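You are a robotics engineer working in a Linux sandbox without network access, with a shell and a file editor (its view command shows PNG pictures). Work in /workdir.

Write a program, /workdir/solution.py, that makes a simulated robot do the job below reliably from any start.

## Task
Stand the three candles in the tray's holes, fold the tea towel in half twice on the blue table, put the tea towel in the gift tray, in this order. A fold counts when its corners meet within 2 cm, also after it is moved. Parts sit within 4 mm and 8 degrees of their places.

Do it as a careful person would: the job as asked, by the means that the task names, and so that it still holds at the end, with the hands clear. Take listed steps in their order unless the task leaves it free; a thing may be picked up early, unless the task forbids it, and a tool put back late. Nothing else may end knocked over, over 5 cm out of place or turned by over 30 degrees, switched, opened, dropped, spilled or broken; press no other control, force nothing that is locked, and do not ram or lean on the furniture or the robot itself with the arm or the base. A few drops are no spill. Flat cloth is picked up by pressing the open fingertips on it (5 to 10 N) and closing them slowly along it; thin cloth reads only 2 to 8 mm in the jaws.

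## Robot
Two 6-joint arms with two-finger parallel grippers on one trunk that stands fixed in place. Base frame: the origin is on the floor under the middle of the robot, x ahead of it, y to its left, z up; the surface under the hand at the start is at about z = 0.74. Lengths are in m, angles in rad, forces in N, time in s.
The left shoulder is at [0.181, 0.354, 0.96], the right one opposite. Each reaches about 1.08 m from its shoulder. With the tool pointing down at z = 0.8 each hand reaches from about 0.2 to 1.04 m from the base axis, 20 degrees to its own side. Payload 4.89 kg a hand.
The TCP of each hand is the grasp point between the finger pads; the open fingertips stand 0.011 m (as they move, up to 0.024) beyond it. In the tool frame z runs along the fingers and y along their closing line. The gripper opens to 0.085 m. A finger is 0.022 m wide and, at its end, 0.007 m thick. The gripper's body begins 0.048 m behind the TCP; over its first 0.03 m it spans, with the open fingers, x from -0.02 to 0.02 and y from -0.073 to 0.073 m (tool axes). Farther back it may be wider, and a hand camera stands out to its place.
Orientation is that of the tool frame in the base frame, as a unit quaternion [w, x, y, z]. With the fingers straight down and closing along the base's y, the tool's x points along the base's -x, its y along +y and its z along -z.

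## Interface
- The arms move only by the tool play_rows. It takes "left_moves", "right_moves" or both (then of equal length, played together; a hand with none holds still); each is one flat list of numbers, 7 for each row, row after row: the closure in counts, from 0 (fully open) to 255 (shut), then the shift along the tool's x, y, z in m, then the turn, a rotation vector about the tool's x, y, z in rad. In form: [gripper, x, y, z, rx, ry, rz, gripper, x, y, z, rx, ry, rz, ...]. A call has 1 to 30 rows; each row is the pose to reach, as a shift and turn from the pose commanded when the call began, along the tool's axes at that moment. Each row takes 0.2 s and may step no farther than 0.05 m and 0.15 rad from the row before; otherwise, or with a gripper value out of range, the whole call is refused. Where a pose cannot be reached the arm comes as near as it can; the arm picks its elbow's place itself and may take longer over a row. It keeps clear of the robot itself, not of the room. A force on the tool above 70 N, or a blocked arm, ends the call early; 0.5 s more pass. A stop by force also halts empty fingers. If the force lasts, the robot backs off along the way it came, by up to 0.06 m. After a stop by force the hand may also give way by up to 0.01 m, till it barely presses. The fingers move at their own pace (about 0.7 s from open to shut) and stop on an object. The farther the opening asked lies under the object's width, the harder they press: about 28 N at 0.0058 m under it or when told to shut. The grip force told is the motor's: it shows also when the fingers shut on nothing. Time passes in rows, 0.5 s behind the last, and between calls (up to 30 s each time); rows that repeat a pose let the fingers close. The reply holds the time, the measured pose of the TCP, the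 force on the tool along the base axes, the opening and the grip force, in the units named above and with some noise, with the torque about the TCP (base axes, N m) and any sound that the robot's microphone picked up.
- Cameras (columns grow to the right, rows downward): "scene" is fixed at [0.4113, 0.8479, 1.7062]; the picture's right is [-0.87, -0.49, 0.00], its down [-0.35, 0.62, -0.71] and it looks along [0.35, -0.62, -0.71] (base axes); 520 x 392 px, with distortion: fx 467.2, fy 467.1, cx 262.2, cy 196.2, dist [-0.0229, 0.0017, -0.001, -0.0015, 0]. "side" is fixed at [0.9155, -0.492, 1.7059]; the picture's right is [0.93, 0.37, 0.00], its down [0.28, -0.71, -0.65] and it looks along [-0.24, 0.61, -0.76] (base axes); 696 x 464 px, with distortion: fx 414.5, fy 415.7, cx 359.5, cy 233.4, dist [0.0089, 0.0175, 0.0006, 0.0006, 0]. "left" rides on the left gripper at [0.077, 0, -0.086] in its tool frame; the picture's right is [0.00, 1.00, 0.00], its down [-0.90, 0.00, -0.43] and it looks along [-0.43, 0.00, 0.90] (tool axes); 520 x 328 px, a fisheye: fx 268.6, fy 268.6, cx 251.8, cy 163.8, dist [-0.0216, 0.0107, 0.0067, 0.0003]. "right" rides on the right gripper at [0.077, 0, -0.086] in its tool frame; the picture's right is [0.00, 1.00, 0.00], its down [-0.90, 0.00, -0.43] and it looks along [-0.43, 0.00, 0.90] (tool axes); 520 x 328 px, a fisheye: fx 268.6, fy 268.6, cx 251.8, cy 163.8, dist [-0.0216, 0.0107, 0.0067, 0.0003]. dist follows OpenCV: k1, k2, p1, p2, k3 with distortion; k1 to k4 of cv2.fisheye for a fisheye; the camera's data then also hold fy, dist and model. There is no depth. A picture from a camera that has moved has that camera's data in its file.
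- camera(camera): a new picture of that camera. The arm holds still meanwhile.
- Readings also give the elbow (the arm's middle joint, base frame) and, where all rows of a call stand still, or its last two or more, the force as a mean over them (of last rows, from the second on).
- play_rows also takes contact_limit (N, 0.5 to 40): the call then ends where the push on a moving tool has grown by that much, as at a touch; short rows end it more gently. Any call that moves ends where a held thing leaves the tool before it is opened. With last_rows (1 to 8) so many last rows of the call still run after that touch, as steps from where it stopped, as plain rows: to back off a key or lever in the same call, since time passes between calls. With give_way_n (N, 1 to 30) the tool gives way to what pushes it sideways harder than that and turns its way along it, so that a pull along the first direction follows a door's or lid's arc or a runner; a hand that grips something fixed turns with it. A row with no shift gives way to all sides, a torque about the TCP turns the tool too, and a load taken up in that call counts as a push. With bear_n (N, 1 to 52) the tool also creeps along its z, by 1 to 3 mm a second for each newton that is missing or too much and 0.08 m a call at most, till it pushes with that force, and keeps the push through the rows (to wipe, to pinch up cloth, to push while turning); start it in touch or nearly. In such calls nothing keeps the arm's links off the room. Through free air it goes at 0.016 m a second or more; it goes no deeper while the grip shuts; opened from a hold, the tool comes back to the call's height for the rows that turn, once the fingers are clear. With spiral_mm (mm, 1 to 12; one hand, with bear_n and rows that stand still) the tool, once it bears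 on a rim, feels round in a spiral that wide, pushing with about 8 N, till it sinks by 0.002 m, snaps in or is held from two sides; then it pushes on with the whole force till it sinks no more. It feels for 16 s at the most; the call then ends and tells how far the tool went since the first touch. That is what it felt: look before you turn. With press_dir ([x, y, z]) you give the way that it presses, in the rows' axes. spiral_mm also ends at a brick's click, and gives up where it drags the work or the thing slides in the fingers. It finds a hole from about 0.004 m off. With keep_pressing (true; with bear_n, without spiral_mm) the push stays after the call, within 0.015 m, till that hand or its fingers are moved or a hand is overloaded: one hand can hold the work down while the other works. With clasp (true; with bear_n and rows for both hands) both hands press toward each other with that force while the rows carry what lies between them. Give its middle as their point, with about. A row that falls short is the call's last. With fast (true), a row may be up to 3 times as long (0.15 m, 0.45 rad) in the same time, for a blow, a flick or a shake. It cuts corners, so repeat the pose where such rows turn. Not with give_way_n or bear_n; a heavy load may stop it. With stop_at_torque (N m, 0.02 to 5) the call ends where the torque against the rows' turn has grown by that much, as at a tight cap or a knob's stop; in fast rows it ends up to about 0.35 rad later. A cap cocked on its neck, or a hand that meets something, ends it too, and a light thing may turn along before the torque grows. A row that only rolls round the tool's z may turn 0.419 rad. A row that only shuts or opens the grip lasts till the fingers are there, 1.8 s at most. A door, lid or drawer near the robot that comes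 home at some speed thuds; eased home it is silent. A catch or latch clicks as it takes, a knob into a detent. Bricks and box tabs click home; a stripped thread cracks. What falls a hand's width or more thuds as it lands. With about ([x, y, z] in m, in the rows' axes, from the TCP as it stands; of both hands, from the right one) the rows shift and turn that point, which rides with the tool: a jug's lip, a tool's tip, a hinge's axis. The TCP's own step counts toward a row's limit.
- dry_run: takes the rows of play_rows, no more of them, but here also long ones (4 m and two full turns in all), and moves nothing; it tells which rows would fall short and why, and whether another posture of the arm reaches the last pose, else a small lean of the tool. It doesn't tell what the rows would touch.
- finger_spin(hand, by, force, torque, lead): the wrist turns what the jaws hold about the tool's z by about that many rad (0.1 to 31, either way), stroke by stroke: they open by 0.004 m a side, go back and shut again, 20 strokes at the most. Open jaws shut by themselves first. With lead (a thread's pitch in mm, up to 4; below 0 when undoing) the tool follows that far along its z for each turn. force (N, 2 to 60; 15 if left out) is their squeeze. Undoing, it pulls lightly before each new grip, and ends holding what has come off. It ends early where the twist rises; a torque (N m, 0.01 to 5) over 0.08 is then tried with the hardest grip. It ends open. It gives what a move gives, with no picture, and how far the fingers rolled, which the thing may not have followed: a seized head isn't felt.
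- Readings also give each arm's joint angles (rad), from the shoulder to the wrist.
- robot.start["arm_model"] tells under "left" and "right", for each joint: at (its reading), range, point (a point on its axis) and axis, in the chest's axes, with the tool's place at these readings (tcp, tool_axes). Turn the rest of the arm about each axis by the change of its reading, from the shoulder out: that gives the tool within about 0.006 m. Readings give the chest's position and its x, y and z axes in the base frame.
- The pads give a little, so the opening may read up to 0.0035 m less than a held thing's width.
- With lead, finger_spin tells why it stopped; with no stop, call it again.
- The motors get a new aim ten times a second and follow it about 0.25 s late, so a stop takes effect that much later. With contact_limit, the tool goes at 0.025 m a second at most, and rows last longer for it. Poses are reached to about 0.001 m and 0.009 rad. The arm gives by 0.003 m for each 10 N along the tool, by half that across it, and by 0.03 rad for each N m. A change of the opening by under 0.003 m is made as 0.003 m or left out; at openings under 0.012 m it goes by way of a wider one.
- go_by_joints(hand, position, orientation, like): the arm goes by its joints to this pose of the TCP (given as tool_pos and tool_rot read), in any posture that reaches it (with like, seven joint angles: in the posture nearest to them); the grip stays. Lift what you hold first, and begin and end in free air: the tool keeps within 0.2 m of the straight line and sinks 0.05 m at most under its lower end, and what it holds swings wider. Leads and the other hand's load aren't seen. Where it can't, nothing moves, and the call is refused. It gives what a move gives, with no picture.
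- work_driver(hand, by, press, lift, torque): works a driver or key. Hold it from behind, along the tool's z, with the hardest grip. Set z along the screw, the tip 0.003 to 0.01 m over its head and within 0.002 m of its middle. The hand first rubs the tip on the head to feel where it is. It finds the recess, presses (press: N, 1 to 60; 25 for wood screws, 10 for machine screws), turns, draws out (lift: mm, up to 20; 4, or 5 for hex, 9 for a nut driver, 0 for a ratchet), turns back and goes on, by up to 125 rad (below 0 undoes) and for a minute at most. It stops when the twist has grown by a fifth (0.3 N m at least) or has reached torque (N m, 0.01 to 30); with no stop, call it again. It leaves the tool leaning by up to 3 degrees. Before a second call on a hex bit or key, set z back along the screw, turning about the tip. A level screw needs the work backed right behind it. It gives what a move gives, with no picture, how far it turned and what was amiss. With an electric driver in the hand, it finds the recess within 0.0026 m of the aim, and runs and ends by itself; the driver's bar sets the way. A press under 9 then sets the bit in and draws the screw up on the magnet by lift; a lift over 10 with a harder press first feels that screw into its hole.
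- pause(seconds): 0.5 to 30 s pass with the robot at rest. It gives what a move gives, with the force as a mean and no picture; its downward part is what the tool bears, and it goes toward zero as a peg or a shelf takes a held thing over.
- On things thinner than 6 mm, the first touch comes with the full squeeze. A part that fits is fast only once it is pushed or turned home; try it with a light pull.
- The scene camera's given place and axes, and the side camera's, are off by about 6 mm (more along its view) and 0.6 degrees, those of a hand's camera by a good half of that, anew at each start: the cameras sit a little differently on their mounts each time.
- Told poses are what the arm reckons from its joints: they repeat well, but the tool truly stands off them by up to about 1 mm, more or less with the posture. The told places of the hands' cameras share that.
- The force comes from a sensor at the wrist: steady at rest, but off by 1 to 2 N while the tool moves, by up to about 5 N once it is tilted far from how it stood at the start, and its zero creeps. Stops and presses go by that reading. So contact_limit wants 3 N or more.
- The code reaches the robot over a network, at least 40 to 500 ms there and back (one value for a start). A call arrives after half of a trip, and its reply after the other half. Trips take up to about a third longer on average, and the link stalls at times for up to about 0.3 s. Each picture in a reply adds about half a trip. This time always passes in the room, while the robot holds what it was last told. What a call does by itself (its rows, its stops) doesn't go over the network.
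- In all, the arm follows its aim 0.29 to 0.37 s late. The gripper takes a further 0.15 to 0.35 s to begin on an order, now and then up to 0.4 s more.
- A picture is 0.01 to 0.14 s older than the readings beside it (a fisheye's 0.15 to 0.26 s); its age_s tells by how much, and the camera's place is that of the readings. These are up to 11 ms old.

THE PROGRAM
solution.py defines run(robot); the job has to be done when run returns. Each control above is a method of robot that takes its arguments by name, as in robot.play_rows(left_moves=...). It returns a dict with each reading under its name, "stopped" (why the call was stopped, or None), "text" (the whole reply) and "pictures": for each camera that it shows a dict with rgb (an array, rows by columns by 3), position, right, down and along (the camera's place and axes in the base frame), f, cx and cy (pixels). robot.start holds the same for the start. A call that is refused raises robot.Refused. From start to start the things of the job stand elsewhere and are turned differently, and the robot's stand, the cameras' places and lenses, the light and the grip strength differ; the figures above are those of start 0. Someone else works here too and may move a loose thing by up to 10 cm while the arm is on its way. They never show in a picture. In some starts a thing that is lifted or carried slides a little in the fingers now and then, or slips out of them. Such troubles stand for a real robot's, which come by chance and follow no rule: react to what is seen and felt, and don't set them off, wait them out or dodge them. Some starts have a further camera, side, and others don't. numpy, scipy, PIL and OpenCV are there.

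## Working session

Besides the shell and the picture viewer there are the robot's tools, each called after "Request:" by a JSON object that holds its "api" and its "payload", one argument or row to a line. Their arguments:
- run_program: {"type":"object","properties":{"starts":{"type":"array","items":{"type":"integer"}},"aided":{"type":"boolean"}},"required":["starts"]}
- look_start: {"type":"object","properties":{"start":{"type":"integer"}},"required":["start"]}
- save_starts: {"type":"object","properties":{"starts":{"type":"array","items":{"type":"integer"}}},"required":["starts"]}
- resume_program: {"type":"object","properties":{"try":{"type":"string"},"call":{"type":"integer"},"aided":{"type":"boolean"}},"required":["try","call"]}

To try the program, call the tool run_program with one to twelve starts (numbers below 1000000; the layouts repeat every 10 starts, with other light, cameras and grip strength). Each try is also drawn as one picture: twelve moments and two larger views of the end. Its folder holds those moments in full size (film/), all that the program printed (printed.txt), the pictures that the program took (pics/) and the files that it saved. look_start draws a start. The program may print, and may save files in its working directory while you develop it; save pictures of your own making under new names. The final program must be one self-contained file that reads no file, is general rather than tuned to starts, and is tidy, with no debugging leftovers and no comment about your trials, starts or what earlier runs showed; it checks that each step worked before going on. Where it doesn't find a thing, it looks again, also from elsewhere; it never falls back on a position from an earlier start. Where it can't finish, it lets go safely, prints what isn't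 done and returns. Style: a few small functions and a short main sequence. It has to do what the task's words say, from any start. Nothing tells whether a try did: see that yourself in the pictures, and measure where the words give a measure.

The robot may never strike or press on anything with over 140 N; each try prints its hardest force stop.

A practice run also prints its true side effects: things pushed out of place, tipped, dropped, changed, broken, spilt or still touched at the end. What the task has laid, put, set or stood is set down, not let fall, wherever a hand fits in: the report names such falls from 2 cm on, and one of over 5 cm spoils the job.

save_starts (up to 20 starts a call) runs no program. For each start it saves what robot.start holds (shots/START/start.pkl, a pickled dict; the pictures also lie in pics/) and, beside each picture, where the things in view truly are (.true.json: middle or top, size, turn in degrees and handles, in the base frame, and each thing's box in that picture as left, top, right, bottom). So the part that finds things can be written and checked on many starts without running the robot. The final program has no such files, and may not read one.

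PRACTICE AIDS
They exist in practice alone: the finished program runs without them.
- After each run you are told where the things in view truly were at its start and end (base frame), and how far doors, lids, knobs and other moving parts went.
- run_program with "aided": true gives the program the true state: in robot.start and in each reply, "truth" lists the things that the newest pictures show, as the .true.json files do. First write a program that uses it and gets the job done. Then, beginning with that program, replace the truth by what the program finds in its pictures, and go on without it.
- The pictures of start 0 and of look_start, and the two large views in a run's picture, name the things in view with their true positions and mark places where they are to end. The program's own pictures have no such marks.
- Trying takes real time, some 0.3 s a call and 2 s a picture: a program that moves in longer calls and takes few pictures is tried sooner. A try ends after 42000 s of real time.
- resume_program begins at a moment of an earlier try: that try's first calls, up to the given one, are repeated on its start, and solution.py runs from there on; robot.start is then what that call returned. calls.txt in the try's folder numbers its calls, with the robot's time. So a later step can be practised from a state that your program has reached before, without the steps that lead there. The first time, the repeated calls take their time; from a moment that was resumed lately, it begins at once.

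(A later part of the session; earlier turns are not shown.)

Request:
{"api": "run_program", "payload": {
  "starts": [140,141,142,143,144,145,146,147,148,149,151,150],
  "aided": true
}}

```text
start 140: the program crashed; ended at 514 s after 222 calls; force stops 0; side effects: none; picture: runs/035_start140/film.png
truly, at the start (base frame, m): amber candle middle [0.885, 0.536, 0.775], turned 33.0 degrees; amber candle middle [0.749, 0.362, 0.775], turned -16.0 degrees; amber candle middle [0.906, 0.397, 0.775], turned 48.0 degrees; tea towel middle [0.901, 0.202, 0.765], its own corners [[1.019, 0.278, 0.741], [0.942, 0.158, 0.741], [0.789, 0.153, 0.741], [0.863, 0.262, 0.792]], 23% lying open; blue table top [0.98, 0.12, 0.74], turned -90.0 degrees; gift tray top [0.825, -0.215, 0.745], turned -90.0 degrees; gift tray middle [0.865, -0.215, 0.76], turned -90.0 degrees
truly, at the end (base frame, m): amber candle middle [1.007, -0.142, 0.78], turned -20.0 degrees; amber candle middle [1.006, -0.289, 0.78], turned -68.0 degrees; amber candle middle [1.008, -0.216, 0.78], turned -1.0 degrees; tea towel middle [0.95, 0.109, 0.745], its own corners [[0.833, 0.194, 0.741], [0.823, 0.181, 0.753], [0.834, 0.195, 0.75], [0.829, 0.18, 0.742]], 26% lying open; blue table top [0.98, 0.12, 0.74], turned -90.0 degrees; gift tray top [0.823, -0.215, 0.745], turned -90.0 degrees; gift tray middle [0.863, -0.215, 0.76], turned -90.0 degrees
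Traceback (most recent call last):
  File "solution.py", line 1747, in run
    if chain(arms, scene, edge, first, second, anchor):
       ~~~~~^^^^^^^^^^^^^^^^^^^^^^^^^^^^^^^^^^^^^^^^^^
  File "solution.py", line 1720, in chain
    cloth = inspect(arms, scene, tail, 0.11, "packet")
  File "solution.py", line 1710, in inspect
    arms.log(f"MISFIT {1000 * packet_misfit(cloth):.0f} {getattr(cloth, 'dev', cloth.share)} middle {[np.round(1000 * frame.uv(x['middle'])) for x in arms.thing('tea towel')]}")
                                                                                                                               ~^^^^^^^^^^
KeyError: 'middle'

start 141: the program crashed; ended at 448 s after 170 calls; force stops 0; side effects: none; picture: runs/035_start141/film.png
truly, at the start (base frame, m): amber candle middle [0.776, -0.135, 0.775], turned -27.0 degrees; amber candle middle [0.883, -0.255, 0.775], turned -168.0 degrees; amber candle middle [0.828, -0.33, 0.775], turned 164.0 degrees; tea towel middle [0.634, -0.41, 0.765], its own corners [[0.774, -0.461, 0.741], [0.638, -0.466, 0.741], [0.543, -0.347, 0.746], [0.672, -0.269, 0.741]], 25% lying open; blue table top [0.707, -0.608, 0.74], turned -135.0 degrees; gift tray top [0.361, -0.735, 0.745], turned -135.0 degrees; gift tray middle [0.389, -0.764, 0.76], turned -135.0 degrees
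truly, at the end (base frame, m): amber candle middle [0.439, -0.917, 0.78], turned -101.0 degrees; amber candle middle [0.545, -0.814, 0.78], turned 142.0 degrees; amber candle middle [0.492, -0.866, 0.78], turned 111.0 degrees; tea towel middle [0.676, -0.338, 0.744], its own corners [[0.869, -0.184, 0.743], [0.584, -0.552, 0.774], [0.396, -0.405, 0.74], [0.757, -0.098, 0.741]], 70% lying open; blue table top [0.707, -0.608, 0.74], turned -135.0 degrees; gift tray top [0.361, -0.735, 0.745], turned -135.0 degrees; gift tray middle [0.389, -0.764, 0.76], turned -135.0 degrees
Traceback (most recent call last):
  File "solution.py", line 1747, in run
    if chain(arms, scene, edge, first, second, anchor):
       ~~~~~^^^^^^^^^^^^^^^^^^^^^^^^^^^^^^^^^^^^^^^^^^
  File "solution.py", line 1715, in chain
    tail = fold_lengthwise(arms, scene, edge, first, anchor)
  File "solution.py", line 1563, in fold_lengthwise
    thickness = nip(arms, brink)
  File "solution.py", line 1474, in nip
    arms.play({hand: [(pose(hand, share * JAW_SPAN, 0.006 * share, 0.005 * share), max(share - 0.2, 0.2) * JAW_SPAN) for share in (1, 0.8, 0.6, 0.4, 0.2, 0)]
    ~~~~~~~~~^^^^^^^^^^^^^^^^^^^^^^^^^^^^^^^^^^^^^^^^^^^^^^^^^^^^^^^^^^^^^^^^^^^^^^^^^^^^^^^^^^^^^^^^^^^^^^^^^^^^^^^^^^^^^^^^^^^^^^^^^^^^^^^^^^^^^^^^^^^^^^^^
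  File "solution.py", line 162, in play
    self.readings = self.robot.play_rows(**moves, **options)
                    ~~~~~~~~~~~~~~~~~~~~^^^^^^^^^^^^^^^^^^^^
Refused: row 1 steps farther than a row can; nothing moved

start 142: the program ran to its end; ended at 475 s after 210 calls; force stops 0; side effects: none; picture: runs/035_start142/film.png
truly, at the start (base frame, m): amber candle middle [0.776, 0.403, 0.775], turned -129.0 degrees; amber candle middle [0.91, 0.201, 0.775], turned -69.0 degrees; amber candle middle [0.666, 0.258, 0.775], turned 165.0 degrees; tea towel middle [0.846, 0.015, 0.764], its own corners [[0.977, 0.08, 0.741], [0.869, -0.035, 0.741], [0.717, -0.025, 0.741], [0.857, 0.107, 0.764]], 23% lying open; blue table top [0.93, -0.03, 0.74], turned -90.0 degrees; gift tray top [0.775, -0.365, 0.745], turned -90.0 degrees; gift tray middle [0.815, -0.365, 0.76], turned -90.0 degrees
truly, at the end (base frame, m): amber candle middle [0.958, -0.367, 0.78], turned 176.0 degrees; amber candle middle [0.959, -0.291, 0.78], turned -109.0 degrees; amber candle middle [0.959, -0.439, 0.78], turned 116.0 degrees; tea towel middle [0.914, -0.007, 0.744], its own corners [[0.793, 0.092, 0.741], [0.792, 0.077, 0.743], [0.81, 0.076, 0.749], [0.787, 0.053, 0.742]], 28% lying open; blue table top [0.93, -0.03, 0.74], turned -90.0 degrees; gift tray top [0.775, -0.365, 0.745], turned -90.0 degrees

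start 143: the program ran to its end; ended at 446 s after 183 calls; force stops 0; side effects: none; picture: runs/035_start143/film.png
truly, at the start (base frame, m): amber candle middle [0.85, 0.51, 0.775], turned -94.0 degrees; amber candle middle [0.977, 0.351, 0.775], turned 175.0 degrees; amber candle middle [0.702, 0.506, 0.775], turned 164.0 degrees; tea towel middle [0.73, 0.155, 0.764], its own corners [[0.851, 0.257, 0.741], [0.782, 0.121, 0.741], [0.623, 0.076, 0.741], [0.681, 0.262, 0.751]], 27% lying open; blue table top [0.93, 0.07, 0.74], turned -90.0 degrees; gift tray top [0.775, -0.265, 0.745], turned -90.0 degrees; gift tray middle [0.815, -0.265, 0.76], turned -90.0 degrees
truly, at the end (base frame, m): amber candle middle [0.961, -0.191, 0.78], turned -140.0 degrees; amber candle middle [0.961, -0.264, 0.78], turned 128.0 degrees; amber candle middle [0.961, -0.338, 0.78], turned 104.0 degrees; tea towel middle [0.757, 0.397, 0.752], its own corners [[0.737, 0.178, 0.741], [0.639, 0.506, 0.744], [0.595, 0.545, 0.741], [0.827, 0.163, 0.741]], 36% lying open; blue table top [0.93, 0.07, 0.74], turned -90.0 degrees; gift tray top [0.776, -0.265, 0.745], turned -90.0 degrees

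start 144: the program ran to its end; ended at 473 s after 193 calls; force stops 0; side effects: none; picture: runs/035_start144/film.png
truly, at the start (base frame, m): amber candle middle [0.827, 0.371, 0.775], turned -161.0 degrees; amber candle middle [0.921, 0.363, 0.775], turned -11.0 degrees; amber candle middle [0.768, 0.184, 0.775], turned -103.0 degrees; tea towel middle [0.946, 0.028, 0.765], its own corners [[1.045, 0.14, 0.741], [0.991, 0.003, 0.741], [0.846, -0.046, 0.741], [0.916, 0.082, 0.798]], 22% lying open; blue table top [1.03, -0.03, 0.74], turned -90.0 degrees; gift tray top [0.875, -0.365, 0.745], turned -90.0 degrees
truly, at the end (base frame, m): amber candle middle [0.827, 0.371, 0.775], turned -161.0 degrees; amber candle middle [0.921, 0.363, 0.775], turned -11.0 degrees; amber candle middle [0.772, 0.197, 0.775], turned -81.0 degrees; tea towel middle [0.998, -0.017, 0.747], its own corners [[0.788, 0.148, 0.742], [1.047, -0.201, 0.754], [0.995, -0.211, 0.744], [1.007, 0.227, 0.742]], 47% lying open; blue table top [1.03, -0.03, 0.74], turned -90.0 degrees; gift tray top [0.983, -0.571, 0.745], turned -90.0 degrees

start 145: the program ran to its end; ended at 444 s after 163 calls; force stops 0; side effects: none; picture: runs/035_start145/film.png
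truly, at the start (base frame, m): amber candle middle [0.794, 0.244, 0.775], turned 112.0 degrees; amber candle middle [0.681, 0.401, 0.775], turned 148.0 degrees; amber candle middle [0.9, 0.286, 0.775], turned -167.0 degrees; tea towel middle [0.816, 0.042, 0.763], its own corners [[0.943, 0.12, 0.741], [0.861, -0.001, 0.741], [0.704, -0.03, 0.741], [0.783, 0.123, 0.758]], 23% lying open; blue table top [0.93, -0.03, 0.74], turned -90.0 degrees; gift tray top [0.775, -0.365, 0.745], turned -90.0 degrees
truly, at the end (base frame, m): amber candle middle [0.96, -0.44, 0.78], turned 65.0 degrees; amber candle middle [0.961, -0.365, 0.78], turned 90.0 degrees; amber candle middle [0.959, -0.292, 0.78], turned 145.0 degrees; tea towel middle [0.837, 0.017, 0.743], its own corners [[0.724, -0.246, 0.741], [0.66, 0.221, 0.759], [0.922, 0.275, 0.746], [0.949, -0.152, 0.742]], 81% lying open; blue table top [0.93, -0.03, 0.74], turned -90.0 degrees; gift tray top [0.775, -0.365, 0.745], turned -90.0 degrees

start 146: the program crashed; ended at 546 s after 224 calls; force stops 0; side effects: none; picture: runs/035_start146/film.png
truly, at the start (base frame, m): amber candle middle [0.86, 0.249, 0.775], turned -47.0 degrees; amber candle middle [0.982, 0.296, 0.775], turned 72.0 degrees; amber candle middle [0.778, 0.225, 0.775], turned -70.0 degrees; tea towel middle [0.774, -0.097, 0.763], its own corners [[0.892, -0.006, 0.741], [0.829, -0.137, 0.741], [0.655, -0.161, 0.741], [0.755, -0.02, 0.774]], 24% lying open; blue table top [0.93, -0.13, 0.74], turned -90.0 degrees; gift tray top [0.775, -0.465, 0.745], turned -90.0 degrees; gift tray middle [0.815, -0.465, 0.76], turned -90.0 degrees
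truly, at the end (base frame, m): amber candle middle [0.96, -0.463, 0.78], turned -98.0 degrees; amber candle middle [0.958, -0.389, 0.78], turned 23.0 degrees; amber candle middle [0.957, -0.537, 0.78], turned -120.0 degrees; tea towel middle [0.903, 0.023, 0.744], its own corners [[0.794, 0.118, 0.741], [0.794, 0.111, 0.749], [0.782, 0.106, 0.747], [0.793, 0.115, 0.746]], 26% lying open; blue table top [0.93, -0.13, 0.74], turned -90.0 degrees; gift tray top [0.775, -0.464, 0.745], turned -90.0 degrees
Traceback (most recent call last):
  File "solution.py", line 1747, in run
    if chain(arms, scene, edge, first, second, anchor):
       ~~~~~^^^^^^^^^^^^^^^^^^^^^^^^^^^^^^^^^^^^^^^^^^
  File "solution.py", line 1720, in chain
    cloth = inspect(arms, scene, tail, 0.11, "packet")
  File "solution.py", line 1710, in inspect
    arms.log(f"MISFIT {1000 * packet_misfit(cloth):.0f} {getattr(cloth, 'dev', cloth.share)} middle {[np.round(1000 * frame.uv(x['middle'])) for x in arms.thing('tea towel')]}")
                                                                                                                               ~^^^^^^^^^^
KeyError: 'middle'

start 147: the program crashed; ended at 569 s after 245 calls; force stops 0; side effects: none; picture: runs/035_start147/film.png
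truly, at the start (base frame, m): amber candle middle [0.839, 0.218, 0.775], turned 136.0 degrees; amber candle middle [0.713, 0.261, 0.775], turned 138.0 degrees; amber candle middle [0.827, 0.315, 0.775], turned -84.0 degrees; tea towel middle [0.836, 0.011, 0.764], its own corners [[0.957, 0.085, 0.741], [0.861, -0.041, 0.741], [0.731, -0.012, 0.741], [0.823, 0.061, 0.79]], 23% lying open; blue table top [0.98, -0.08, 0.74], turned -90.0 degrees; gift tray top [0.825, -0.415, 0.745], turned -90.0 degrees
truly, at the end (base frame, m): amber candle middle [1.011, -0.415, 0.78], turned 99.0 degrees; amber candle middle [1.008, -0.489, 0.78], turned 65.0 degrees; amber candle middle [1.009, -0.342, 0.78], turned -131.0 degrees; tea towel middle [0.961, 0.012, 0.744], its own corners [[0.844, -0.077, 0.745], [0.836, -0.066, 0.742], [0.848, -0.079, 0.741], [0.846, -0.071, 0.746]], 26% lying open; blue table top [0.98, -0.08, 0.74], turned -90.0 degrees; gift tray top [0.825, -0.415, 0.745], turned -90.0 degrees
Traceback (most recent call last):
  File "solution.py", line 1747, in run
    if chain(arms, scene, edge, first, second, anchor):
       ~~~~~^^^^^^^^^^^^^^^^^^^^^^^^^^^^^^^^^^^^^^^^^^
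  File "solution.py", line 1720, in chain
    cloth = inspect(arms, scene, tail, 0.11, "packet")
  File "solution.py", line 1710, in inspect
    arms.log(f"MISFIT {1000 * packet_misfit(cloth):.0f} {getattr(cloth, 'dev', cloth.share)} middle {[np.round(1000 * frame.uv(x['middle'])) for x in arms.thing('tea towel')]}")
                                                                                                                               ~^^^^^^^^^^
KeyError: 'middle'

start 148: the program crashed; ended at 497 s after 220 calls; force stops 0; side effects: none; picture: runs/035_start148/film.png
truly, at the start (base frame, m): amber candle middle [0.829, 0.578, 0.775], turned 94.0 degrees; amber candle middle [0.913, 0.55, 0.775], turned 41.0 degrees; amber candle middle [0.778, 0.49, 0.775], turned 105.0 degrees; tea towel middle [0.855, 0.067, 0.762], its own corners [[0.979, 0.164, 0.741], [0.894, 0.039, 0.741], [0.728, 0.017, 0.741], [0.807, 0.142, 0.768]], 23% lying open; blue table top [0.98, 0.07, 0.74], turned -90.0 degrees; gift tray top [0.825, -0.265, 0.745], turned -90.0 degrees
truly, at the end (base frame, m): amber candle middle [1.014, -0.266, 0.78], turned 29.0 degrees; amber candle middle [1.014, -0.192, 0.78], turned -16.0 degrees; amber candle middle [1.014, -0.34, 0.78], turned 42.0 degrees; tea towel middle [0.956, 0.064, 0.744], its own corners [[0.837, 0.13, 0.741], [0.844, 0.145, 0.746], [0.831, 0.152, 0.743], [0.834, 0.154, 0.742]], 28% lying open; blue table top [0.98, 0.07, 0.74], turned -90.0 degrees; gift tray top [0.828, -0.265, 0.745], turned -90.0 degrees; gift tray middle [0.868, -0.265, 0.76], turned -90.0 degrees
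Traceback (most recent call last):
  File "solution.py", line 1747, in run
    if chain(arms, scene, edge, first, second, anchor):
       ~~~~~^^^^^^^^^^^^^^^^^^^^^^^^^^^^^^^^^^^^^^^^^^
  File "solution.py", line 1720, in chain
    cloth = inspect(arms, scene, tail, 0.11, "packet")
  File "solution.py", line 1710, in inspect
    arms.log(f"MISFIT {1000 * packet_misfit(cloth):.0f} {getattr(cloth, 'dev', cloth.share)} middle {[np.round(1000 * frame.uv(x['middle'])) for x in arms.thing('tea towel')]}")
                                                                                                                               ~^^^^^^^^^^
KeyError: 'middle'

start 149: the program ran to its end; ended at 479 s after 206 calls; force stops 0; side effects: none; picture: runs/035_start149/film.png
truly, at the start (base frame, m): amber candle middle [0.64, 0.277, 0.775], turned 176.0 degrees; amber candle middle [1.047, 0.446, 0.775], turned -91.0 degrees; amber candle middle [0.898, 0.38, 0.775], turned 147.0 degrees; tea towel middle [0.75, 0.089, 0.763], its own corners [[0.891, 0.159, 0.741], [0.775, 0.043, 0.741], [0.642, 0.102, 0.741], [0.65, 0.223, 0.741]], 27% lying open; blue table top [0.93, 0.07, 0.74], turned -90.0 degrees; gift tray top [0.775, -0.265, 0.745], turned -90.0 degrees
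truly, at the end (base frame, m): amber candle middle [0.962, -0.338, 0.78], turned 131.0 degrees; amber candle middle [0.96, -0.191, 0.78], turned -142.0 degrees; amber candle middle [0.96, -0.264, 0.78], turned 101.0 degrees; tea towel middle [0.784, 0.146, 0.743], its own corners [[0.674, -0.095, 0.741], [0.701, 0.396, 0.747], [0.712, 0.384, 0.745], [0.7, -0.094, 0.743]], 54% lying open; blue table top [0.93, 0.07, 0.74], turned -90.0 degrees; gift tray top [0.776, -0.265, 0.745], turned -90.0 degrees

start 151: the program crashed; ended at 240 s after 106 calls; force stops 0; side effects: none; picture: runs/035_start151/film.png
truly, at the start (base frame, m): amber candle middle [0.776, -0.135, 0.775], turned -27.0 degrees; amber candle middle [0.883, -0.255, 0.775], turned -168.0 degrees; amber candle middle [0.828, -0.33, 0.775], turned 164.0 degrees; tea towel middle [0.634, -0.41, 0.765], its own corners [[0.774, -0.461, 0.741], [0.638, -0.466, 0.741], [0.543, -0.347, 0.746], [0.672, -0.269, 0.741]], 25% lying open; blue table top [0.707, -0.608, 0.74], turned -135.0 degrees; gift tray top [0.361, -0.735, 0.745], turned -135.0 degrees; gift tray middle [0.389, -0.764, 0.76], turned -135.0 degrees
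truly, at the end (base frame, m): amber candle middle [0.492, -0.866, 0.78], turned -95.0 degrees; amber candle middle [0.543, -0.813, 0.78], turned 142.0 degrees; amber candle middle [0.44, -0.918, 0.78], turned 105.0 degrees; tea towel middle [0.691, -0.353, 0.742], its own corners [[0.738, -0.061, 0.742], [0.397, -0.404, 0.739], [0.576, -0.578, 0.743], [0.92, -0.269, 0.758]], 86% lying open; blue table top [0.707, -0.608, 0.74], turned -135.0 degrees; gift tray top [0.361, -0.735, 0.745], turned -135.0 degrees; gift tray middle [0.389, -0.764, 0.76], turned -135.0 degrees
Traceback (most recent call last):
  File "solution.py", line 1747, in run
    if chain(arms, scene, edge, first, second, anchor):
       ~~~~~^^^^^^^^^^^^^^^^^^^^^^^^^^^^^^^^^^^^^^^^^^
  File "solution.py", line 1715, in chain
    tail = fold_lengthwise(arms, scene, edge, first, anchor)
  File "solution.py", line 1563, in fold_lengthwise
    thickness = nip(arms, brink)
  File "solution.py", line 1474, in nip
    arms.play({hand: [(pose(hand, share * JAW_SPAN, 0.006 * share, 0.005 * share), max(share - 0.2, 0.2) * JAW_SPAN) for share in (1, 0.8, 0.6, 0.4, 0.2, 0)]
    ~~~~~~~~~^^^^^^^^^^^^^^^^^^^^^^^^^^^^^^^^^^^^^^^^^^^^^^^^^^^^^^^^^^^^^^^^^^^^^^^^^^^^^^^^^^^^^^^^^^^^^^^^^^^^^^^^^^^^^^^^^^^^^^^^^^^^^^^^^^^^^^^^^^^^^^^^
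  File "solution.py", line 162, in play
    self.readings = self.robot.play_rows(**moves, **options)
                    ~~~~~~~~~~~~~~~~~~~~^^^^^^^^^^^^^^^^^^^^
Refused: row 1 steps farther than a row can; nothing moved

start 150: the program ran to its end; ended at 473 s after 183 calls; force stops 0; side effects: none; picture: runs/035_start150/film.png
truly, at the start (base frame, m): amber candle middle [0.885, 0.536, 0.775], turned 33.0 degrees; amber candle middle [0.749, 0.362, 0.775], turned -16.0 degrees; amber candle middle [0.906, 0.397, 0.775], turned 48.0 degrees; tea towel middle [0.901, 0.202, 0.765], its own corners [[1.019, 0.278, 0.741], [0.942, 0.158, 0.741], [0.789, 0.153, 0.741], [0.863, 0.262, 0.792]], 23% lying open; blue table top [0.98, 0.12, 0.74], turned -90.0 degrees; gift tray top [0.825, -0.215, 0.745], turned -90.0 degrees; gift tray middle [0.865, -0.215, 0.76], turned -90.0 degrees
truly, at the end (base frame, m): amber candle middle [1.01, -0.139, 0.78], turned -23.0 degrees; amber candle middle [1.01, -0.288, 0.78], turned -53.0 degrees; amber candle middle [1.01, -0.213, 0.78], turned -2.0 degrees; tea towel middle [0.872, 0.202, 0.742], its own corners [[0.984, -0.052, 0.742], [0.948, 0.428, 0.743], [0.716, 0.453, 0.741], [0.709, -0.027, 0.753]], 86% lying open; blue table top [0.98, 0.12, 0.74], turned -90.0 degrees; gift tray top [0.825, -0.215, 0.745], turned -90.0 degrees
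```

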